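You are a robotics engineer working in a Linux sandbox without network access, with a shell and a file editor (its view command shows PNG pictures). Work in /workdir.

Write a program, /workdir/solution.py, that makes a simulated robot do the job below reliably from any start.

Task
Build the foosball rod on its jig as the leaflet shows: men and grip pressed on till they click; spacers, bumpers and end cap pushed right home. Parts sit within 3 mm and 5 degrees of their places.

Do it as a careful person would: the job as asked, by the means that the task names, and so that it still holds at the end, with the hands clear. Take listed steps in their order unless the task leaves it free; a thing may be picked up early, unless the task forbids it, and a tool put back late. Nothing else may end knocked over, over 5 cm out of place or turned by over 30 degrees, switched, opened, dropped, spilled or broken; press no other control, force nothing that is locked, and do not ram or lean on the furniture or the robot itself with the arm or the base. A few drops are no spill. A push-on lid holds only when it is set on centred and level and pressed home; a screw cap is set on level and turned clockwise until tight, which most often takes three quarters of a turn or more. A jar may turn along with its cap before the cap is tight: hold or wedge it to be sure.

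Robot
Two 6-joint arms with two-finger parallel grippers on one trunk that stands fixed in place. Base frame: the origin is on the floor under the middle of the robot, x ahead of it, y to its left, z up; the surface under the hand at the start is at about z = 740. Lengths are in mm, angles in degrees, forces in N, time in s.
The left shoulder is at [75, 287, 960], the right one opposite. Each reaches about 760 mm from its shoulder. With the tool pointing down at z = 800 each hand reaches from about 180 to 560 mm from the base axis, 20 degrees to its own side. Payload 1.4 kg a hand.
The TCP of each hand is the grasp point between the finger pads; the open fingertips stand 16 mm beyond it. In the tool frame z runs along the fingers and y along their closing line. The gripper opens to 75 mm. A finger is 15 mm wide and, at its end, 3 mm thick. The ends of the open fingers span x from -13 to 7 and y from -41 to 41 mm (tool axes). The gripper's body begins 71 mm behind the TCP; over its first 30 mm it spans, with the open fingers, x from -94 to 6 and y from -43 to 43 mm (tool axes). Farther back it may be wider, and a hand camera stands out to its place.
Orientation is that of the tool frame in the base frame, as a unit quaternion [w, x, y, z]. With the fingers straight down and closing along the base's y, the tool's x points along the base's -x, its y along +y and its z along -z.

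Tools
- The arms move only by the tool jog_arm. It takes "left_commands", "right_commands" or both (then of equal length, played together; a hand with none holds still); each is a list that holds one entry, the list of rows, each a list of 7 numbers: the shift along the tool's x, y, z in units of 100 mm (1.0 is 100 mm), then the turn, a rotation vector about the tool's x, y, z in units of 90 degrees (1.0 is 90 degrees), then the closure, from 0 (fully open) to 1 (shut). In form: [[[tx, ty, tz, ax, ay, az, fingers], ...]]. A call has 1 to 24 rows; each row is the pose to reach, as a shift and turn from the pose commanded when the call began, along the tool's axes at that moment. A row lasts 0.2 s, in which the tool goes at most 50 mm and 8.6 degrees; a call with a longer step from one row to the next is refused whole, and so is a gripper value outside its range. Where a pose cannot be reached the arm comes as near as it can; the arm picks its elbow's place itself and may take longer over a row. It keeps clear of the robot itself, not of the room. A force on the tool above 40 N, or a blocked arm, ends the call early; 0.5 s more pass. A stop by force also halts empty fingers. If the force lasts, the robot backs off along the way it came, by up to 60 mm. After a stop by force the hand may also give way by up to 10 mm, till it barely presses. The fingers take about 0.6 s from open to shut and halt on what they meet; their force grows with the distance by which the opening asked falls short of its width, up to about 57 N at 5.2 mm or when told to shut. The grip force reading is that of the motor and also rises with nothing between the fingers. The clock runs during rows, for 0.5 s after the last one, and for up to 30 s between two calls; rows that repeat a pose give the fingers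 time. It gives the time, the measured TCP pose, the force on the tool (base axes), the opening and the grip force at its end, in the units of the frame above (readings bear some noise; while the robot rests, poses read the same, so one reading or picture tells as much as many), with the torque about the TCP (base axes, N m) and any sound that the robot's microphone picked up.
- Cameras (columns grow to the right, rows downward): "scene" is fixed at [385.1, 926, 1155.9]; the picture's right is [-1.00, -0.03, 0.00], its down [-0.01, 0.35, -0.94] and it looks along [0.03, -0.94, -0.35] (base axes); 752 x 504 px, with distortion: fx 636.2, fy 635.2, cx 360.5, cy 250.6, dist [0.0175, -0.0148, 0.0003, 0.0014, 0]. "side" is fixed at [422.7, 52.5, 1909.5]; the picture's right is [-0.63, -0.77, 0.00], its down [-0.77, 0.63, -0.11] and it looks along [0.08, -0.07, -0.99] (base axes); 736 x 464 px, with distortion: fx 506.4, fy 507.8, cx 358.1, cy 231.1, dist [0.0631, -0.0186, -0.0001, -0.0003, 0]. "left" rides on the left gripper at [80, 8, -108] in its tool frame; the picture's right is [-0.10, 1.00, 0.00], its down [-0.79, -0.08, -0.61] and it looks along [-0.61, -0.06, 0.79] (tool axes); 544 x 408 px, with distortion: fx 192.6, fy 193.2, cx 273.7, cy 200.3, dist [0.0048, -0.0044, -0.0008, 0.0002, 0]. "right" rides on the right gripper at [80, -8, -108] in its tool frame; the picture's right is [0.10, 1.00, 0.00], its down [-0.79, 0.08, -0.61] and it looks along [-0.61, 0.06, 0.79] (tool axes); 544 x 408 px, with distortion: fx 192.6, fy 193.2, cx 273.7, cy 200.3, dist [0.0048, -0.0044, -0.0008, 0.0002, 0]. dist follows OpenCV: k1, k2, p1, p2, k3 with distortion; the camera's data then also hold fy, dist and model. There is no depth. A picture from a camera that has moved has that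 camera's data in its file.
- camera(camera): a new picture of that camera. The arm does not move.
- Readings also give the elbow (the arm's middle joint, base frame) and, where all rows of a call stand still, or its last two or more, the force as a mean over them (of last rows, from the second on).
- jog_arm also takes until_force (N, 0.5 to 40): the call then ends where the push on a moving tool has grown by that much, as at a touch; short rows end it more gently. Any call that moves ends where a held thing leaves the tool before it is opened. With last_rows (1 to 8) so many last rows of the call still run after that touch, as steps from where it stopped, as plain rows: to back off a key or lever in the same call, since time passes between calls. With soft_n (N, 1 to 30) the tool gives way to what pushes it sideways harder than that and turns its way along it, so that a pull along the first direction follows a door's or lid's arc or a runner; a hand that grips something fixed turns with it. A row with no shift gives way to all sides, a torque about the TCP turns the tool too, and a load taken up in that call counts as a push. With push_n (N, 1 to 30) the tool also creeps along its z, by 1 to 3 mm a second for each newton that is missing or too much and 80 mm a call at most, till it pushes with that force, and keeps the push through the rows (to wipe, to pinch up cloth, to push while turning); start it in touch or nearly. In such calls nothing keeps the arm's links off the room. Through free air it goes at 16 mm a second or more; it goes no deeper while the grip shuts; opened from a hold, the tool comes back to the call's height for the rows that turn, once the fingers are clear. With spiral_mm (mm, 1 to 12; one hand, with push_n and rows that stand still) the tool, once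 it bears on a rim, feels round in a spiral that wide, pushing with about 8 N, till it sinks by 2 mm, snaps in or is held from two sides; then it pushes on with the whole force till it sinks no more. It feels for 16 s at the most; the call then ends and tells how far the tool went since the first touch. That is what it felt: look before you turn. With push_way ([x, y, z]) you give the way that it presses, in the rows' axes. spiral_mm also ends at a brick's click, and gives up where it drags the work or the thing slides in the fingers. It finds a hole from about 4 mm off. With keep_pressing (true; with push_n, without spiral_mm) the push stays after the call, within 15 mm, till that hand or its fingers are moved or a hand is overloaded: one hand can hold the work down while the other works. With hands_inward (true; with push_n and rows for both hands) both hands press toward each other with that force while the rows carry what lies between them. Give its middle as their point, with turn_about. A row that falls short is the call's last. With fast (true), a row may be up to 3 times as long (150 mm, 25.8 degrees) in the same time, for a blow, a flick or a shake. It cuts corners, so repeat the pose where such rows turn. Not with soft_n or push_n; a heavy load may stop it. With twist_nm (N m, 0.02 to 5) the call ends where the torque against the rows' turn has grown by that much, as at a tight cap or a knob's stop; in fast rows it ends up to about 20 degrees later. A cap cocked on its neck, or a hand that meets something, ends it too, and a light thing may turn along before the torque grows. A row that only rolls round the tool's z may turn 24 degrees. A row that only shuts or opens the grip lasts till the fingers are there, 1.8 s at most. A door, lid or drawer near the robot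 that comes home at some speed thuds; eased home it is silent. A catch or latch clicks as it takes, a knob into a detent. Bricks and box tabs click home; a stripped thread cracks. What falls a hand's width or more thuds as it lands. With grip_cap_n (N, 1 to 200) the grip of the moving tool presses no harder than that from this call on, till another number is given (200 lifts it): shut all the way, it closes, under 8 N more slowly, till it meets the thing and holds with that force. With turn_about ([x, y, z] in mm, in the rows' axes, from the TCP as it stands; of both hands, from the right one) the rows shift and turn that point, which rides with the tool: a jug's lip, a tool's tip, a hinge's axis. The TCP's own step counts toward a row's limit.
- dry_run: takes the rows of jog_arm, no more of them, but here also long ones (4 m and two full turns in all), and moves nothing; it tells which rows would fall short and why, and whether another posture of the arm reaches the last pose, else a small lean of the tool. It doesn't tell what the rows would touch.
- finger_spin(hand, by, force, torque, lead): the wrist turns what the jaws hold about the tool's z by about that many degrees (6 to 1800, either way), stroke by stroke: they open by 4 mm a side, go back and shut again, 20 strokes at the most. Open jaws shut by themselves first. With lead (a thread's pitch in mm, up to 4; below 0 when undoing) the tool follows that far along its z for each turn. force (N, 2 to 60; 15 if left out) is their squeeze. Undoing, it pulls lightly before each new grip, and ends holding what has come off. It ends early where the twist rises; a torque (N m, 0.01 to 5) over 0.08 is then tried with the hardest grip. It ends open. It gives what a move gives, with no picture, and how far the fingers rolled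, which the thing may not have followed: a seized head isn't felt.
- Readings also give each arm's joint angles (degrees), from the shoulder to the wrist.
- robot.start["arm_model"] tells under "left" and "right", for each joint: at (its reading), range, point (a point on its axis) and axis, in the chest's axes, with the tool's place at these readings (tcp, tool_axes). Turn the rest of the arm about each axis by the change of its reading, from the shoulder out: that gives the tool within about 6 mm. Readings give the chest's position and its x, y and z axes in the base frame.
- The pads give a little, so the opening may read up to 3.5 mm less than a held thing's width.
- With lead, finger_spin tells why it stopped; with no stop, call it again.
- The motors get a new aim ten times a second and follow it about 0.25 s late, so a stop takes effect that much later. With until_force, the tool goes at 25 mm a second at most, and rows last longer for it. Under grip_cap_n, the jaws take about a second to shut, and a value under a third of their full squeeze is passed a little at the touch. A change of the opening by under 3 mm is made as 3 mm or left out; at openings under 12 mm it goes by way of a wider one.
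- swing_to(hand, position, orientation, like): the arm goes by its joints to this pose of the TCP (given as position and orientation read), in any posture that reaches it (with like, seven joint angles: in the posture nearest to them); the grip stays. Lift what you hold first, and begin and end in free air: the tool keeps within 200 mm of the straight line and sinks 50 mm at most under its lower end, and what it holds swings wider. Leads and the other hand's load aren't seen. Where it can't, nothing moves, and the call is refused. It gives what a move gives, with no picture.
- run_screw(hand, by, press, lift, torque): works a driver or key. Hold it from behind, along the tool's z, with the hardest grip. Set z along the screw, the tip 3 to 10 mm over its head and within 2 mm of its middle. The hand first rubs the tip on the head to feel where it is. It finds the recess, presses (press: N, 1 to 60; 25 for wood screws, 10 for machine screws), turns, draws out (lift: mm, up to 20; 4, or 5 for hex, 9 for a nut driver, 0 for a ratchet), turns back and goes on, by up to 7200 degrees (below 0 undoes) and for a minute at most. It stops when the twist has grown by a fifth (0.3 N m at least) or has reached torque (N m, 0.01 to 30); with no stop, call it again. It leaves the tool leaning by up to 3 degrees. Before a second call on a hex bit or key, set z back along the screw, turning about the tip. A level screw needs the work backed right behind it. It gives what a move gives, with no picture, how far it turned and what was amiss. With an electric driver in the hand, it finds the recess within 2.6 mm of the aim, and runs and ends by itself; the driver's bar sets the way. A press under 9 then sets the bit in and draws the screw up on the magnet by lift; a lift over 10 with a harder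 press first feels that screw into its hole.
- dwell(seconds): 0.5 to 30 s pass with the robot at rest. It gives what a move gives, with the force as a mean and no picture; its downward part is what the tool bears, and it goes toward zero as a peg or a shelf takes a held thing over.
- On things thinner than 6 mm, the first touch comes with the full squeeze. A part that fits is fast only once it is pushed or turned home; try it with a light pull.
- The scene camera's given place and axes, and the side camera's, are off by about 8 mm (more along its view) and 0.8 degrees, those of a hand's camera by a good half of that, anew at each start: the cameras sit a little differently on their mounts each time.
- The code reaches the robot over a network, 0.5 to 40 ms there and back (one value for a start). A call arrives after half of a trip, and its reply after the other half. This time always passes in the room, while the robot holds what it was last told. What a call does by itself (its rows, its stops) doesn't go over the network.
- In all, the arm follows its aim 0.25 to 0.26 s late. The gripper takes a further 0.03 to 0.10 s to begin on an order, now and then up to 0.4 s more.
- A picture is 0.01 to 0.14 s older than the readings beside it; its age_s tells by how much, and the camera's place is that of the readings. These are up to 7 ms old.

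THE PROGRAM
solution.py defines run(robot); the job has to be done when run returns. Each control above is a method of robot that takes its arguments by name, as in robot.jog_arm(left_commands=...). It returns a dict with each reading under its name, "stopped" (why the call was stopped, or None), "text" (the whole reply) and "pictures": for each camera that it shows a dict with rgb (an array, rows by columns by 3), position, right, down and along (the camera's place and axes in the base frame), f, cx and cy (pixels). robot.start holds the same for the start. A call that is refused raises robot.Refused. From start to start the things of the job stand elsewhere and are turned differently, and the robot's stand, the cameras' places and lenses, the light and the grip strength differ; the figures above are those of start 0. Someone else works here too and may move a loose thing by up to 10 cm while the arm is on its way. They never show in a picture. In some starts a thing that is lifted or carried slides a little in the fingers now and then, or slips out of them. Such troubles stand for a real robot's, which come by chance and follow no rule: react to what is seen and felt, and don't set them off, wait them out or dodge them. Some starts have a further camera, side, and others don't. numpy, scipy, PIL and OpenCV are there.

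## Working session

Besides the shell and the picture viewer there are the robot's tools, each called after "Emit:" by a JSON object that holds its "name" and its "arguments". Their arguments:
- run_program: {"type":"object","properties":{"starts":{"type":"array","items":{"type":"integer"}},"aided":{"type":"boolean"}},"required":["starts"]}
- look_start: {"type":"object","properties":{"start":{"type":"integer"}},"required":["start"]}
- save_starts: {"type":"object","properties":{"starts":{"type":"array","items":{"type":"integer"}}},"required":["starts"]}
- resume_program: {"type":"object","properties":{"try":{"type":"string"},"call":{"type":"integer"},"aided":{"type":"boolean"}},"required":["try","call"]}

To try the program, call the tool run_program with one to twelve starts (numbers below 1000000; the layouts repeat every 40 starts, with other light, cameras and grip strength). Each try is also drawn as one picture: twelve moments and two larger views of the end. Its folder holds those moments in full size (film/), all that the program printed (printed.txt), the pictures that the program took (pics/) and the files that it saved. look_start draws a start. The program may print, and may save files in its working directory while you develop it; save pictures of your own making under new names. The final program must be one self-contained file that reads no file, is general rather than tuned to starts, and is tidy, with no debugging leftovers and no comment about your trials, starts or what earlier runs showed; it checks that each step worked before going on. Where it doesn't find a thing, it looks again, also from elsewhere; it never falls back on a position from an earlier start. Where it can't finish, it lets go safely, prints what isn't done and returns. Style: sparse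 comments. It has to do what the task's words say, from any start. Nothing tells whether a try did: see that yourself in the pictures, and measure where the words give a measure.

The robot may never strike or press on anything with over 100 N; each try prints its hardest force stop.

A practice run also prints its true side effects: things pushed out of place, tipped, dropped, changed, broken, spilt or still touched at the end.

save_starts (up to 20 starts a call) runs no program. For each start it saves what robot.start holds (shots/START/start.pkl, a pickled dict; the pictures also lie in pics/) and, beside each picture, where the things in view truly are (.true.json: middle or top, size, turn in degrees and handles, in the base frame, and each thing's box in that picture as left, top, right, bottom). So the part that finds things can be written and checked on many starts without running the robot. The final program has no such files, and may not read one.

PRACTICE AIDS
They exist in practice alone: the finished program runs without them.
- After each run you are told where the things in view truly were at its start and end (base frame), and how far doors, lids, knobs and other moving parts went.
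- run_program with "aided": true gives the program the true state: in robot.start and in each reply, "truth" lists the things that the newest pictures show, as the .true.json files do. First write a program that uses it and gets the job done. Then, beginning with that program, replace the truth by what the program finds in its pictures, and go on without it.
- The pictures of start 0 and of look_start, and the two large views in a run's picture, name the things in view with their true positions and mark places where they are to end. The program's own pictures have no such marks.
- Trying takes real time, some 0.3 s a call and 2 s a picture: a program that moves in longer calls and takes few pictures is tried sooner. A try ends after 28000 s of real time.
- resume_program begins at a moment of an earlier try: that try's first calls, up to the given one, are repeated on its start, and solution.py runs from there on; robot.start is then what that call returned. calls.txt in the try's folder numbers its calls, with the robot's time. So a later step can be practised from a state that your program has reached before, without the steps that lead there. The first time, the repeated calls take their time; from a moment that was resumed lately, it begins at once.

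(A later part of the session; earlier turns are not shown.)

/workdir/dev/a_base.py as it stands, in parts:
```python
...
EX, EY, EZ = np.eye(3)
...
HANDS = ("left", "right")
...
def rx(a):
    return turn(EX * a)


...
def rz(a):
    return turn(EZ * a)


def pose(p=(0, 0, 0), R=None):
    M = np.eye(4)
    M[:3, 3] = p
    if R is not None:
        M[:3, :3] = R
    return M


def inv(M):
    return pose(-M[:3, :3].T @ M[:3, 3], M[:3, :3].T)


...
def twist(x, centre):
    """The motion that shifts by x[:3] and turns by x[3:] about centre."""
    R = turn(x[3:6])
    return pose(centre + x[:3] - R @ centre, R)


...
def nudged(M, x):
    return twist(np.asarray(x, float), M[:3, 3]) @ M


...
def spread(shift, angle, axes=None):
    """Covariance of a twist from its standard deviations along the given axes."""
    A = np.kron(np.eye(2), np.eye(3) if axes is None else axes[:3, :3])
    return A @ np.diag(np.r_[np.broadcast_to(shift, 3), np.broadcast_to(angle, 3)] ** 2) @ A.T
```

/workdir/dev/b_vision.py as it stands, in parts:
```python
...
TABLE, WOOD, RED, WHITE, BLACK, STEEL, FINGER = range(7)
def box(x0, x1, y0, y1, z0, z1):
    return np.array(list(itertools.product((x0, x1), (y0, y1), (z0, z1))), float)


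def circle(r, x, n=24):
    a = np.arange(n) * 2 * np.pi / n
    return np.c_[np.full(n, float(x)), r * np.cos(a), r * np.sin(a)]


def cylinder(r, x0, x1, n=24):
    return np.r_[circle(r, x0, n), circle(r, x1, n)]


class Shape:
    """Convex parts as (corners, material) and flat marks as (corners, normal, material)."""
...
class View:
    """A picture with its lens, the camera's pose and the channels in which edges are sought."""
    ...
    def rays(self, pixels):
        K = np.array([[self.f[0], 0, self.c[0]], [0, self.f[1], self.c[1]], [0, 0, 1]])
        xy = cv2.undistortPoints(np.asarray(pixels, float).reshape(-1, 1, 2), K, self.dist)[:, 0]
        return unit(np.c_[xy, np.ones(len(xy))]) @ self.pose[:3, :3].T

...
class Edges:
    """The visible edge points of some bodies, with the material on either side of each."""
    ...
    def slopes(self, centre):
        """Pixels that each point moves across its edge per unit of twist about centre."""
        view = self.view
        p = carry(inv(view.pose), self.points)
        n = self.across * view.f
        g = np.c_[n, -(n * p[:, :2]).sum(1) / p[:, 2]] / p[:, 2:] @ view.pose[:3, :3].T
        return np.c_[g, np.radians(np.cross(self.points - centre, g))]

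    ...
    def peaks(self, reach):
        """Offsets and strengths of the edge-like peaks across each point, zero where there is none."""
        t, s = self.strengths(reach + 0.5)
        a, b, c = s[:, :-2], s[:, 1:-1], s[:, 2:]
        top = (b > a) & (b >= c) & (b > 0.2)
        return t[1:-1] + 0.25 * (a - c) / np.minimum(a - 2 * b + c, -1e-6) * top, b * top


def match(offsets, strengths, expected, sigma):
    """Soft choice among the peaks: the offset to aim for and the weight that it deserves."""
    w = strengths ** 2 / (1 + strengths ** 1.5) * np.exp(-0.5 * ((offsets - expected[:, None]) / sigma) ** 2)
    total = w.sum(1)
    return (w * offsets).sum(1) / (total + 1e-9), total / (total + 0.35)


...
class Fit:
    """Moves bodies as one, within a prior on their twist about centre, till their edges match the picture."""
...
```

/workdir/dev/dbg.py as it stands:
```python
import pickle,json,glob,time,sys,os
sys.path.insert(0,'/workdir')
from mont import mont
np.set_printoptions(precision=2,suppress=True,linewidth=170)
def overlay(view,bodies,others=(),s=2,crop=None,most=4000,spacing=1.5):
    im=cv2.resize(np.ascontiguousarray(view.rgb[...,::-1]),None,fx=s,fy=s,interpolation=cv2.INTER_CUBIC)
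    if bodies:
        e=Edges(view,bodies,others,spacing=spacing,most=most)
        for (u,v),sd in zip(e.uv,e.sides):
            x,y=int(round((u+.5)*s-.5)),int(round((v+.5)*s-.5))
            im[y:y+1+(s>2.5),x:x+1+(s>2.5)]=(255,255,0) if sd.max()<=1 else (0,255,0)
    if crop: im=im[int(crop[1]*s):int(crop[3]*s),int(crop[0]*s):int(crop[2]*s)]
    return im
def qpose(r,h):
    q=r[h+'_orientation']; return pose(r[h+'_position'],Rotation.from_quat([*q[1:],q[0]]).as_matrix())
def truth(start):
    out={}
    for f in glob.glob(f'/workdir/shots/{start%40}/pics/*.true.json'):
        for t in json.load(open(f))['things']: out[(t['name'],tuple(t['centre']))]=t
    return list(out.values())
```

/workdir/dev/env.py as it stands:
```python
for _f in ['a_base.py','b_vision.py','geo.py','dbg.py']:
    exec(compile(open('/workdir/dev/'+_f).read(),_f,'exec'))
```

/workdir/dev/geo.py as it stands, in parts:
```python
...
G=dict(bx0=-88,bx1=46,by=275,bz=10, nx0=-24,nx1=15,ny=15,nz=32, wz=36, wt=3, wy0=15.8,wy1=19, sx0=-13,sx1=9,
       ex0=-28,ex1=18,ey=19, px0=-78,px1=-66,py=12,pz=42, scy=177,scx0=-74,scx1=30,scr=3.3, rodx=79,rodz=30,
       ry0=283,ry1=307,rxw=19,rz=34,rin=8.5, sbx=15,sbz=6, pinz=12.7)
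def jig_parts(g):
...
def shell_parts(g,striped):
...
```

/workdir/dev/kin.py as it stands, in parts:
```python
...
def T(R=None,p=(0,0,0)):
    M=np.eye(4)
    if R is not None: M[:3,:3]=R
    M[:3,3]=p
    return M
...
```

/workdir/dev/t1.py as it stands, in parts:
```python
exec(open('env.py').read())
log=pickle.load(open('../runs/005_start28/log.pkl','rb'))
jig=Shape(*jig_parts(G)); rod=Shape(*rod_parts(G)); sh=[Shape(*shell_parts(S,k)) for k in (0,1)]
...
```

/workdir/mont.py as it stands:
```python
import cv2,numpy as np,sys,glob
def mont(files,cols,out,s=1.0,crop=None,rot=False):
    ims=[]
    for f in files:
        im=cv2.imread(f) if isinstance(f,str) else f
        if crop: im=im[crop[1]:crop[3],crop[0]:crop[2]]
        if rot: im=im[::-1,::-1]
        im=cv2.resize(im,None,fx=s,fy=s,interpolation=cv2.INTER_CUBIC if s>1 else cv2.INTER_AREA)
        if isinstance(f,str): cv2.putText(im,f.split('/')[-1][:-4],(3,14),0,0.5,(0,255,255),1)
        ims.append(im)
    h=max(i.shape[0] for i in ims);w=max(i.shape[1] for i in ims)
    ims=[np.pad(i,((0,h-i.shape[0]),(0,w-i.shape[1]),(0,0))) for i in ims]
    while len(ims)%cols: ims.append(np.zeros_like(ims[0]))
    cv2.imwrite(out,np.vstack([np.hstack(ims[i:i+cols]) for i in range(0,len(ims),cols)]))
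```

View /workdir/v/a.png

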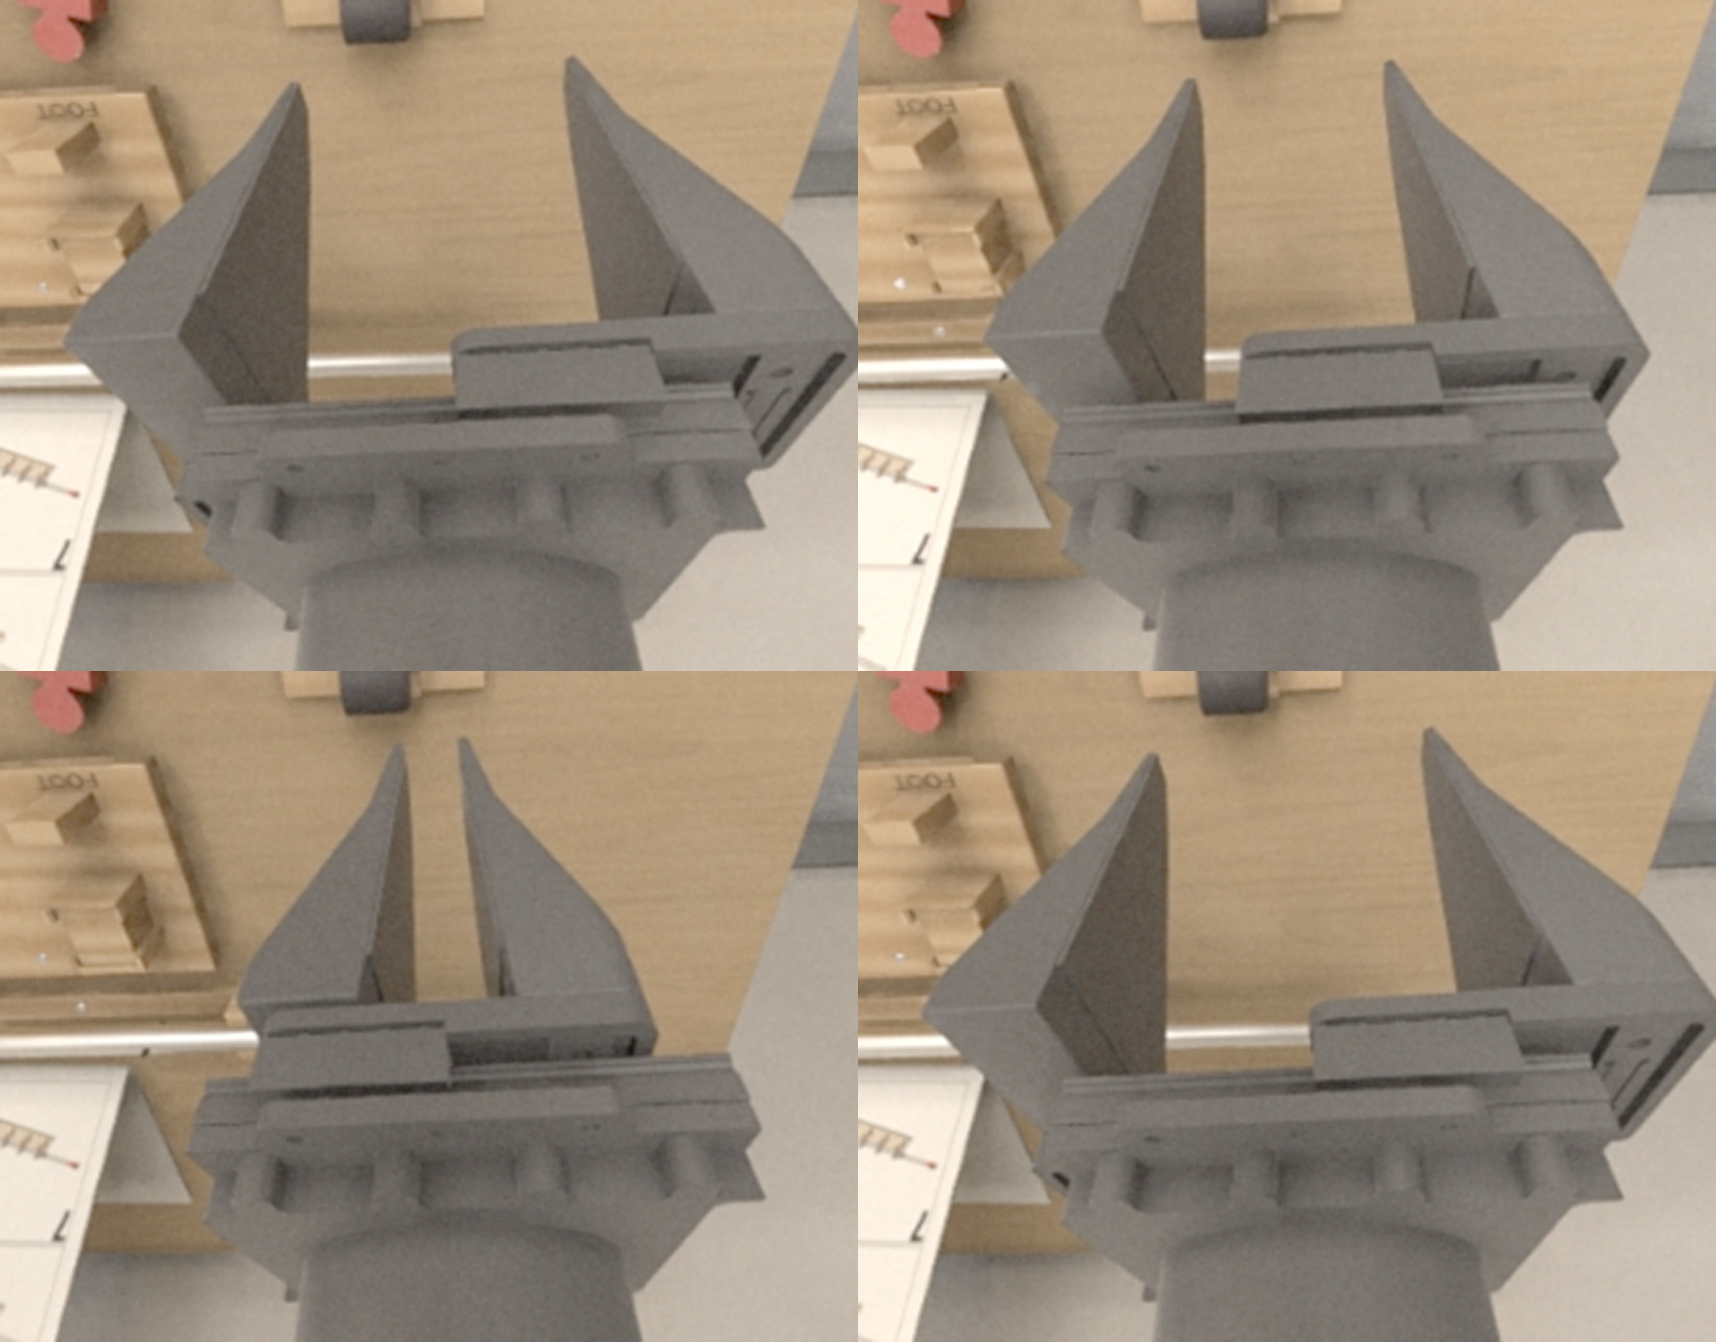

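```bash
cd /workdir/dev; cat >> geo.py <<'E'
F=dict(xf=6,zt=16,xt=-1,yt=2,z1=-10,x1=-13,y1=8,y1b=6,z2=-55,x2=-38,y2=22,y2b=12,xf2=6,y0=0)
def finger_parts(g,s):
    def sec(z,xa,xb,ya,yb): return np.array([(xa,g['y0'],z),(xb,g['y0'],z),(xa,ya,z),(xb,yb,z)])*[1,s,1]
    a=sec(g['zt'],g['xf'],g['xt'],g['yt'],g['yt'])
    k=(g['zt']-g['z1'])/(g['zt']-g['z2'])
    b=sec(g['z1'],g['xf']+(g['xf2']-g['xf'])*k,g['x1'],g['y1'],g['y1']*.5)
    c=sec(g['z2'],g['xf2'],g['x2'],g['y2'],g['y2']*.5)
    return [(np.r_[a,b],FINGER),(np.r_[b,c],FINGER)],[]
E
cat > t2.py <<'E'
exec(open('env.py').read())
log=pickle.load(open('../runs/006_start24/log.pkl','rb'))
r,c=log[5]; v=View(c['pictures']['left']); Tt=qpose(r,'left'); v.pose=inv(Tt)@v.pose; print(v.pose)
def tri(px,ax,val):
    u=np.array([(px[0]-858)/2.6+110-.3,(px[1]-671)/2.6+150-.3]); d=v.rays(u)[0]; e=v.pose[:3,3]
    return e+d*(val-e[ax])/d[ax]
for n,p in dict(tipL=(1154,754),tipR=(1428,728),padL=(1060,965),baseL=(1040,1005),padR=(1572,985),farL1=(1166,785),farL2=(1166,1072),farR1=(1424,765),farR2=(1456,990)).items():
    print(n,tri(p,1,-37.5 if 'L' in n else 37.5))
for n,p in dict(kinkL=(1100,820),shL=(922,1012),kinkR=(1490,795),bendR=(1655,920),shR=(1714,1000),blk=(1312,1015),rail=(1065,1080)).items(): print(n,tri(p,0,6))
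E
python3 t2.py
```

```text
[[  -0.1    -0.79   -0.61   79.89]
 [   1.     -0.08   -0.06    7.54]
 [  -0.     -0.61    0.79 -107.2 ]
 [   0.      0.      0.      1.  ]]
tipL [  6.28 -37.5   16.02]
tipR [14.18 37.5   3.93]
padL [ 10.28 -37.5  -56.84]
baseL [ 11.24 -37.5  -64.67]
padR [ 20.89  37.5  -72.01]
farL1 [ -6.35 -37.5   18.19]
farL2 [-54.99 -37.5  -45.34]
farR1 [ 2.53 37.5   4.69]
farR2 [-31.34  37.5  -40.49]
kinkL [  6.   -45.16 -12.49]
shL [  6.   -61.71 -61.5 ]
kinkR [  6.    48.09 -14.63]
bendR [  6.    63.67 -52.05]
shR [  6.    63.74 -66.79]
blk [  6.     4.61 -65.75]
rail [  6.   -32.22 -73.78]
```

```bash
cd /workdir/dev; python3 - <<'E'
s=open('geo.py').read()
s=s[:s.index('F=dict(')]
s+='''F=dict(xf=6.3,zt=16,xt=-5,yt=2,z1=-13,x1=-21,y1=9,z2=-48,x2=-48,y2=21.5,y2o=20,y0=0)
def finger_parts(g,s,other):
    def sec(z,xa,xb,ya,yb): return np.array([(xa,g['y0'],z),(xb,g['y0'],z),(xa,ya,z),(xb,yb,z)])*[1,s,1]
    a=sec(g['zt'],g['xf'],g['xt'],g['yt'],g['yt'])
    b=sec(g['z1'],g['xf'],g['x1'],g['y1'],g['y1']*.5)
    y2=g['y2o'] if other else g['y2']
    c=sec(g['z2'],g['xf'],g['x2'],y2,y2*.5)
    return [(np.r_[a,b],FINGER),(np.r_[b,c],FINGER)],[]
def palm_parts(w):
    return [(box(-94,7,-43,43,-101,-65),FINGER)]+[(box(-70,7,s*(w/2-.5),s*(w/2+27),-75,-48),FINGER) for s in (-1,1)],[]
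'''
open('geo.py','w').write(s)
E
cat > ba.py <<'E'
# generic bundle adjustment. models: name -> function(params)->(parts,marks); items: dict(view, bodies=[(model name, pose, posekey or None)], others, cov)
def bundle(params,free,models,items,poses={},iters=6,psig=3.0,sigmas=None,reach=5,most=1500,verbose=True):
    p0=dict(params); free=list(free)
    pk=list(poses)  # poses: key -> dict(M=current, cov=prior, x=accumulated)
    for it in range(iters):
        sig=(sigmas or [2.5,2,1.5,1.2,1,.8,.7,.6,.6,.6])[min(it,len(sigmas or range(10))-1)]
        shapes={n:Shape(*f(params)) for n,f in models.items()}
        def corners(f,p):
            a,b=f(p); return np.vstack([x[0] for x in a]+[x[0] for x in b])
        dV={n:np.stack([(corners(f,{**params,k:params[k]+.01})-shapes[n].corners)/.01 for k in free],-1) for n,f in models.items()}
        N=len(free)+6*len(pk); H=np.zeros((N,N)); g=np.zeros(N); back=[]; sc=[]
        for item in items:
            v=item['view']
            B=[(shapes[n],poses[k]['M']@M if k is not None else M) for n,M,k in item['bodies']]
            e=Edges(v,B,item.get('others',()),most=most,spacing=2)
            if len(e.uv)<20: continue
            eye=v.pose[:3,3]; Jc=e.slopes(eye); J=np.zeros((len(Jc),N))
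            for b,(n,M,k) in enumerate(item['bodies']):
                m=e.body==b
                if not m.any(): continue
                s=shapes[n]; i=e.index[m]; f=s.share[i][...,None]
                dP=dV[n][s.ends[i,0]]*(1-f)+dV[n][s.ends[i,1]]*f
                J[m,:len(free)]=np.einsum('ni,nik->nk',Jc[m,:3]@B[b][1][:3,:3],dP)
                if k is not None:
                    o=len(free)+6*pk.index(k); J[m,o:o+6]=e.slopes(poses[k]['M'][:3,3])[m]
            off,st=e.peaks(max(reach if it<3 else 3,3)); aim,w=match(off,st,np.zeros(len(off)),sig); sc.append(w.mean()); item['score']=w.mean()
            item['rms']=np.sqrt((w*aim**2).sum()/w.sum())
            w=w/1.0
            x=item.setdefault('x',np.zeros(6)); Pi=np.linalg.inv(item['cov'])
            A=Jc.T@(Jc*w[:,None])+Pi; Bm=Jc.T@(J*w[:,None]); a=Jc.T@(w*aim)-Pi@x; Ai=np.linalg.inv(A)
            H+=J.T@(J*w[:,None])-Bm.T@Ai@Bm; g+=J.T@(w*aim)-Bm.T@Ai@a; back.append((item,Ai,Bm,a))
        for i,k in enumerate(free): H[i,i]+=1/psig**2; g[i]-=(params[k]-p0[k])/psig**2
        for i,k in enumerate(pk):
            o=len(free)+6*i; Pi=np.linalg.inv(poses[k]['cov']); H[o:o+6,o:o+6]+=Pi; g[o:o+6]-=Pi@poses[k].setdefault('x',np.zeros(6))
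        d=np.linalg.solve(H,g)
        for i,k in enumerate(free): params[k]+=d[i]
        for i,k in enumerate(pk):
            o=len(free)+6*i; poses[k]['x']+=d[o:o+6]; poses[k]['M']=nudged(poses[k]['M'],d[o:o+6])
        for item,Ai,Bm,a in back:
            dx=Ai@(a-Bm@d); item['x']+=dx; v=item['view']; v.pose=inv(twist(dx,v.pose[:3,3]))@v.pose
        if verbose: print(it,'score',round(np.mean(sc),3),'step',abs(d[:len(free)]).max().round(2) if free else 0)
    sd=np.sqrt(np.diag(np.linalg.inv(H)))
    print(', '.join(f'{k}={params[k]:.2f}'+(f'(±{s:.1f})' if s>.15 else '') for k,s in zip(free,sd)))
E
cat > t3.py <<'E'
exec(open('env.py').read()); exec(open('ba.py').read())
models={(s,o):(lambda p,s=s,o=o:finger_parts(p,s,o)) for s in (-1,1) for o in (0,1)}
items=[];poses={}
def add(pic,r,h,key):
    v=View(pic); v.pose=inv(qpose(r,h))@v.pose
    s_=1 if h=='left' else -1
    u,_,vt=np.linalg.svd(np.array([[-.099*s_,.995,0],[-.787,-.078*s_,-.612],[-.609,-.061*s_,.791]]).T)
    v.pose=pose([80,8*s_,-108],u@vt) if 0 else v.pose
    w=r[h+'_gripper_width']
    bodies=[((s,int(s!=s_)),pose([0,s*w/2,0]),key) for s in (-1,1)]
    if key not in poses:
        f=Fit(v,[(Shape(*models[n](F)),M) for n,M,_ in bodies],np.zeros(3),spread(4,.45),[(Shape(*palm_parts(w)),np.eye(4))])
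        poses[key]=dict(M=f.move,cov=spread(2.5,.3),x=f.x.copy())
    items.append(dict(view=v,bodies=bodies,cov=spread(.1,.05),w=w,key=key,others=[(Shape(*palm_parts(w)),poses[key]['M'])]))
for s in range(40):
    st=pickle.load(open(f'../shots/{s}/start.pkl','rb'))
    for h in HANDS: add(st['pictures'][h],st,h,(s,h))
log=pickle.load(open('../runs/006_start24/log.pkl','rb'))
for r,c in log:
    h=list(c['pictures'])[0]
    if r[h+'_gripper_width']<70:
        for _ in range(3): add(c['pictures'][h],r,h,(24,h))
F['zt']=16
bundle(F,['xf','xt','yt','x1','y1','x2','y2','y2o','y0'],models,items,poses,iters=9)
X=np.array([p['x'] for p in poses.values()]); print(X[0::2].mean(0),X[1::2].mean(0),X.std(0)); print(np.sort([i['score'] for i in items])[:10])
print(np.mean([i['view'].pose for i in items[0:80:2]],0).round(4)*100)
ims=[overlay(i['view'],[(Shape(*models[n](F)),poses[k]['M']@M) for n,M,k in i['bodies']],i['others'],s=2.6,crop=(120,155,430,300)) for i in (items[0],items[5],items[84],items[-4])]
mont(ims,2,'../v/a.png')
E
python3 t3.py
```

```text
0 score 0.619 step 4.94
1 score 0.624 step 1.17
2 score 0.623 step 0.77
3 score 0.618 step 0.16
4 score 0.611 step 0.07
5 score 0.599 step 0.1
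6 score 0.59 step 0.11
7 score 0.578 step 0.17
8 score 0.577 step 0.16
xf=7.17(±0.3), xt=-6.07(±0.3), yt=1.68, x1=-27.08(±0.3), y1=7.01, x2=-47.88(±0.4), y2=21.43, y2o=21.89, y0=0.22
[-0.04  0.72  0.73  0.2   0.01 -0.1 ] [-0.07 -1.15  0.71  0.04 -0.03  0.04] [3.53 2.93 4.41 0.21 0.11 0.13]
[0.39 0.42 0.44 0.45 0.46 0.46 0.47 0.47 0.48 0.48]
[[    -9.74    -78.69    -60.94   7983.76]
 [    99.52     -7.71     -5.95    780.96]
 [    -0.02    -61.23     79.07 -10733.85]
 [     0.        0.        0.      100.  ]]
```

View /workdir/v/a.png

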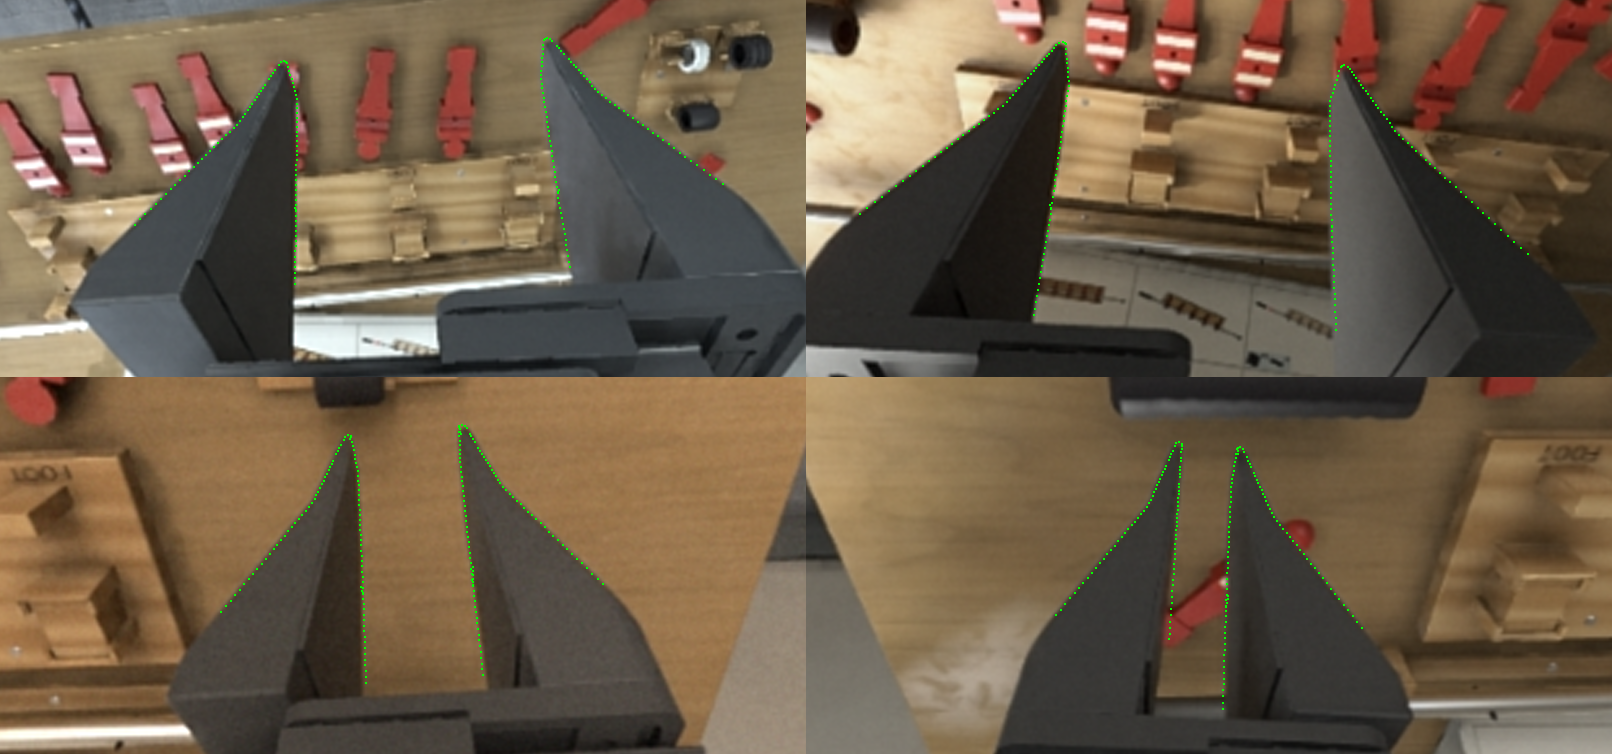

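```bash
cd /workdir/dev; python3 - <<'E'
s=open('geo.py').read()
s=s.replace("F=dict(xf=6.3,zt=16,xt=-5,yt=2,z1=-13,x1=-21,y1=9,z2=-48,x2=-48,y2=21.5,y2o=20,y0=0)","F=dict(xf=7,zt=16,xt=-6.2,yt=1.7,z1=-13,x1=-27.2,y1=7,z2=-48,x2=-48,y2=21.6,y2o=21.6,y0=0.2)")
s=s.replace("by=275","by=278").replace("px0=-78,px1=-66,py=12,pz=42","px0=-75,px1=-65,py=10,pz=40").replace("scy=177","scy=179").replace("ry0=283,ry1=307","ry0=288,ry1=312").replace("sbx=15","sbx=11")
s+='''
TR=dict(tx0=-205,tx1=-110,ty0=350,ty1=432,tz=4,tsx=-152,tsy0=360,tsy1=420,
        cr=9,cw=3,cz=20,sy=5,by_=10,capw=8,capz=20,capy=11,gw=11,gz=19,gy=42,gx=-126,gyc=-397,gzc=33,gr_=17,gl=57,
        spr=13.5,spi=8.6,spl=5,bur=14,bui=8.3,bul=10,car=12.5,cal=13,cai=8.2,gi=8.2)
def tray_parts(g,s):
    P=[box(g['tx0'],g['tx1'],s*g['ty0'],s*g['ty1'],0,g['tz'])]
    for t in (-1,1):
        for yc,h in ((365,g['sy']),(420,g['by_'])):
            P.append(box(-190+t*g['cr'],-190+t*(g['cr']+g['cw']),s*(yc-h),s*(yc+h),g['tz'],g['cz']))
        if s>0: P.append(box(-126+t*g['capw'],-126+t*(g['capw']+g['cw']),395-g['capy'],395+g['capy'],g['tz'],g['capz']))
        else: P.append(box(g['gx']+t*g['gw'],g['gx']+t*(g['gw']+g['cw']),g['gyc']-g['gy'],g['gyc']+g['gy'],g['tz'],g['gz']))
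    M=[(circle(3.3,0,12)[:,[1,2,0]]+[g['tsx'],s*y,g['tz']+.3],EZ,STEEL) for y in (g['tsy0'],g['tsy1'])]
    return [(p,WOOD) for p in P],M
def tube_parts(ro,ri,h,mat):
    o=cylinder(ro,-h,h,24).reshape(2,24,3); i=cylinder(ri,-h,h,24).reshape(2,24,3)
    return [(np.r_[o[:,[k,(k+1)%24,(k+2)%24]].reshape(-1,3),i[:,[k,(k+2)%24]].reshape(-1,3)],mat) for k in range(0,24,2)],[]
def solid_parts(ro,h,mat): return [(cylinder(ro,-h,h,32),mat)],[]
'''
open('geo.py','w').write(s)
E
cat >> dbg.py <<'E'
def hand_bodies(w,h):
    return [(FING[s],pose([0,s*w/2,0])) for s in (-1,1)],[(Shape(*palm_parts(w)),np.eye(4))]
FING={s:Shape(*finger_parts(F,s,0)) for s in (-1,1)}
def mount_of(pic,r,h):
    v=View(pic); v.pose=inv(qpose(r,h))@v.pose
    a,b=hand_bodies(r[h+'_gripper_width'],h)
    f=Fit(v,a,np.zeros(3),spread(4,.45),b)
    return inv(f.move)@v.pose
E
cat > t4.py <<'E'
exec(open('env.py').read()); exec(open('ba.py').read())
P={**G,**S,**TR}
models=dict(jig=jig_parts,rod=rod_parts,plain=lambda p:shell_parts(p,0),striped=lambda p:shell_parts(p,1),trayL=lambda p:tray_parts(p,1),trayR=lambda p:tray_parts(p,-1),
  spacer=lambda p:solid_parts(p['spr'],p['spl'],WHITE),bumper=lambda p:solid_parts(p['bur'],p['bul'],BLACK),cap=lambda p:solid_parts(p['car'],p['cal'],BLACK),
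  grip=lambda p:([(cylinder(p['gr_'],-p['gl'],p['gl'],32)[:,[1,0,2]]+[p['gx'],p['gyc'],p['gzc']],BLACK)],[]))
shapes={n:Shape(*f(P)) for n,f in models.items()}
items=[];poses={}
for run,s,skip in (('005_start28',28,7),('006_start24',24,0)):
    log=pickle.load(open(f'../runs/{run}/log.pkl','rb'))[skip:]
    th=truth(s); rc=[t for t in th if 'spare' in t['name']][0]['centre']
    W=pose([rc[0]-79,rc[1],740])
    B=[('jig',W,None),('rod',pose(rc),None),('trayL',W,None),('trayR',W,None),('grip',W,None)]
    for k,t in enumerate(th):
        n=t['name']
        if 'shell' in n:
            st='striped' in n
            R=rz(t['yaw']+90)@(rx(180) if st else np.eye(3))
            poses[(s,k)]=dict(M=pose(t['centre'],R)@pose([20,0,7]),cov=spread([.4,.4,.2],[.1,.1,.3])); B.append(('striped' if st else 'plain',np.eye(4),(s,k)))
        elif 'spare' not in n and t['centre'][2]>765:
            poses[(s,k)]=dict(M=pose(t['centre'],rz(90)),cov=spread(.4,.3)); B.append((n.split()[-1].replace('ring','spacer'),np.eye(4),(s,k)))
    mounts={};last={}
    for r,c in log:
        h=list(c['pictures'])[0]; pic=c['pictures'][h]
        if h not in mounts: mounts[h]=mount_of(pic,r,h)
        if r[h+'_gripper_width']<70: continue
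        v=View(pic); Tr=qpose(r,h); v.pose=Tr@mounts[h]
        a,b=hand_bodies(r[h+'_gripper_width'],h)
        O=[(sh,Tr@M) for sh,M in a+b]
        f=Fit(v,[(shapes[n],poses[k]['M'] if k else M) for n,M,k in B],Tr[:3,3],spread(9,2.5),O)
        v.pose=inv(f.move)@v.pose
        print(s,h,f.x,round(f.score,2),f.count)
        items.append(dict(view=v,bodies=B,cov=spread(5,2),others=[(sh,inv(f.move)@M) for sh,M in O],r=r,h=h,s=s,mount=mounts[h]))
free=[k for k in P if k not in ('rodx','rodz','tx1_','td','spi','bui','cai','gi','wt')]
bundle(P,free,models,items,poses,iters=8)
pickle.dump((P,items,poses),open('ba1.pkl','wb'))
E
time python3 t4.py | tail -22
```

```text
24 right [ 2.81  0.21 -4.3  -4.41  3.31  2.45] 0.32 900
24 right [-1.57  5.82 -8.89 -3.63  2.23  2.8 ] 0.35 885
24 right [ 3.62  2.4  -1.84 -3.81  1.31  2.56] 0.37 703
24 right [-4.35  1.73 -0.94 -2.12  1.83  4.57] 0.33 900
24 right [ 2.56  1.65  3.37 -2.39  0.87  4.2 ] 0.29 658
24 right [ 1.88 -1.37 -0.26 -4.1   1.81  3.21] 0.39 900
24 right [ 4.29 -2.06  0.8  -4.77  0.96  1.92] 0.42 900
24 right [ 0.99 -0.62  0.66 -2.8   1.48  4.64] 0.32 881
24 right [-3.15  0.48 -2.15 -2.56  2.    4.38] 0.33 740
24 right [ 3.27  1.24  4.72 -3.17  1.44  4.4 ] 0.26 567
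24 right [ 3.5  -0.4   0.02 -4.18  1.18  2.89] 0.31 884
24 right [ 0.67 -3.81  1.39 -2.65 -0.31  4.39] 0.3 900
24 right [ 7.52 -4.45  0.87 -3.27 -0.89  4.23] 0.26 900
0 score 0.558 step 2.19
1 score 0.548 step 1.31
2 score 0.512 step 1.16
3 score 0.484 step 0.81
4 score 0.461 step 1.73
5 score 0.435 step 0.95
6 score 0.422 step 1.22
7 score 0.405 step 0.64
bx0=-90.10, bx1=44.21, by=279.78, bz=11.18, nx0=-26.22, nx1=12.74, ny=14.88, nz=33.38, wz=36.36, wy0=14.72, wy1=18.92, sx0=-17.34, sx1=7.35, ex0=-28.92, ex1=17.15, ey=18.89, px0=-76.97, px1=-65.28, py=10.94, pz=40.25, scy=180.01, scx0=-75.39, scx1=29.40(±0.2), scr=3.27, ry0=288.01, ry1=312.00, rxw=19.32, rz=30.49, rin=7.58(±0.2), sbx=9.78, sbz=4.28, pinz=11.10, tx0=-202.59, tx1=-115.59, tw=14.89, gr=5.87, lx=-57.99(±3.0), lw0=10.03(±2.2), lw1=8.66(±1.7), ld0=7.01(±3.0), ld1=4.50(±3.0), fx=-78.28(±2.8), fw=10.64(±1.6), fd=6.00(±3.0), hx=28.18, ha=10.98, hb=10.70, hc=8.32, nw=5.56, nd=4.96, hr=2.53, s0=-16.21, s1=-8.59, s2=5.77, s3=13.39, sw=13.98, ty0=350.28, ty1=430.98(±0.2), tz=3.19, tsx=-151.77(±0.8), tsy0=359.34(±1.6), tsy1=418.37(±0.7), cr=9.77, cw=0.12, cz=19.06(±0.3), sy=4.29(±0.2), by_=10.24(±0.2), capw=8.57, capz=16.78(±0.3), capy=11.91(±0.3), gw=11.07, gz=17.14(±0.2), gy=43.23(±0.3), gx=-126.30, gyc=-394.38, gzc=31.24, gr_=15.96, gl=57.21, spr=13.53, spl=5.09, bur=13.26, bul=9.66, car=12.18, cal=12.57
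real	0m44.444s
user	1m22.266s
sys	0m1.788s
```

```bash
cd /workdir/dev; python3 - <<'E'
s=open('geo.py').read()
s=s.replace("TR=dict(tx0=-205,tx1=-110,ty0=350,ty1=432,tz=4,","TR=dict(ax0=-203,ax1=-115,ty0=350,ty1=431,tz=3.5,").replace("box(g['tx0'],g['tx1'],s*g['ty0']","box(g['ax0'],g['ax1'],s*g['ty0']")
s=s.replace("gyc=-397,gzc=33,gr_=17","gyc=-395,gzc=31.5,gr_=16")
s=s.replace("G=dict(bx0=-88,bx1=46,by=278,bz=10, nx0=-24,nx1=15,ny=15,nz=32, wz=36, wt=3, wy0=15.8,wy1=19, sx0=-13,sx1=9,","G=dict(bx0=-90,bx1=45,by=280,bz=10.5, nx0=-25,nx1=14.5,ny=15,nz=32.5, wz=36, wt=3, wy0=15.5,wy1=19, sx0=-16,sx1=8,")
s=s.replace("px0=-75,px1=-65,py=10,pz=40","px0=-76.5,px1=-65,py=11,pz=40").replace("scy=179","scy=180").replace("rz=34,","rz=31,").replace("sbx=11,sbz=6","sbx=10,sbz=4")
open('geo.py','w').write(s)
E
sed -i "s/'tx1_','td',/'td','cw',/" t4.py; python3 t4.py | tail -3; cat > t5.py <<'E'
exec(open('env.py').read())
P,items,poses=pickle.load(open('ba1.pkl','rb'))
exec(open('t4.py').read().split('\n',2)[2].split('items=[]')[0])
def ov(i,crop,s):
    it=items[i]; return overlay(it['view'],[(shapes[n],poses[k]['M']@M if k else M) for n,M,k in it['bodies']],it['others'],s=s,crop=crop,most=9000,spacing=1.6)
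print([(i,round(it['score'],2)) for i,it in enumerate(items)])
mont([ov(0,(190,0,410,160),3.8),ov(9,(150,0,370,160),3.8),ov(11,(220,40,440,200),3.8),ov(13,(190,60,410,220),3.8),ov(7,(170,0,390,160),3.8),ov(15,(170,0,390,160),3.8)],2,'../v/a.png')
E
python3 t5.py
```

```text
6 score 0.595 step 0.45
7 score 0.577 step 0.36
bx0=-89.97, bx1=44.29, by=279.80, bz=11.03, nx0=-26.51, nx1=12.81, ny=14.85, nz=33.22, wz=36.28, wy0=14.73, wy1=18.93, sx0=-17.75, sx1=7.43, ex0=-28.83, ex1=17.21, ey=18.89, px0=-76.87, px1=-65.15, py=10.93, pz=40.17, scy=180.03, scx0=-75.25, scx1=29.49, scr=3.26, ry0=287.93, ry1=311.90, rxw=19.34, rz=30.47, rin=7.46, sbx=9.68, sbz=4.09, pinz=10.74, tx0=-20.21, tx1=18.03, tw=15.07, gr=8.28, lx=-55.70, lw0=11.77, lw1=7.43, ld0=8.82, ld1=5.53, fx=-75.93, fw=10.81, fd=6.30, hx=29.76, ha=10.69, hb=10.66, hc=8.47, nw=5.11, nd=4.56, hr=2.48, s0=-15.41, s1=-7.76, s2=6.57, s3=14.19, sw=13.91, ax0=-202.19, ax1=-115.52, ty0=350.22, ty1=430.77, tz=3.31, tsx=-151.52(±0.7), tsy0=358.96(±1.6), tsy1=418.19(±0.9), cr=8.04, cz=19.20(±0.2), sy=4.32, by_=10.02, capw=6.62, capz=18.46(±0.3), capy=12.87(±0.2), gw=8.83, gz=17.80(±0.2), gy=43.28(±0.2), gx=-126.08, gyc=-394.20, gzc=30.82, gr_=16.00, gl=56.93, spr=13.53, spl=5.06, bur=13.21, bul=9.64, car=12.17, cal=12.55
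[(0, np.float64(0.51)), (1, np.float64(0.55)), (2, np.float64(0.61)), (3, np.float64(0.57)), (4, np.float64(0.62)), (5, np.float64(0.59)), (6, np.float64(0.42)), (7, np.float64(0.61)), (8, np.float64(0.58)), (9, np.float64(0.64)), (10, np.float64(0.65)), (11, np.float64(0.62)), (12, np.float64(0.63)), (13, np.float64(0.63)), (14, np.float64(0.62)), (15, np.float64(0.65)), (16, np.float64(0.5)), (17, np.float64(0.64)), (18, np.float64(0.64)), (19, np.float64(0.6)), (20, np.float64(0.59)), (21, np.float64(0.6)), (22, np.float64(0.59)), (23, np.float64(0.56)), (24, np.float64(0.52)), (25, np.float64(0.58)), (26, np.float64(0.53)), (27, np.float64(0.56)), (28, np.float64(0.48)), (29, np.float64(0.53)), (30, np.float64(0.58)), (31, np.float64(0.57)), (32, np.float64(0.61)), (33, np.float64(0.5)), (34, np.float64(0.46)), (35, np.float64(0.5)), (36, np.float64(0.61)), (37, np.float64(0.6)), (38, np.float64(0.6)), (39, np.float64(0.58)), (40, np.float64(0.6)), (41, np.float64(0.58)), (42, np.float64(0.57)), (43, np.float64(0.57)), (44, np.float64(0.55)), (45, np.float64(0.57)), (46, np.float64(0.58)), (47, np.float64(0.54)), (48, np.float64(0.57)), (49, np.float64(0.52)), (50, np.float64(0.55)), (51, np.float64(0.49)), (52, np.float64(0.57)), (53, np.float64(0.59)), (54, np.float64(0.61)), (55, np.float64(0.62)), (56, np.float64(0.54)), (57, np.float64(0.51)), (58, np.float64(0.62)), (59, np.float64(0.64)), (60, np.float64(0.64)), (61, np.float64(0.58)), (62, np.float64(0.63)), (63, np.float64(0.61))]
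```

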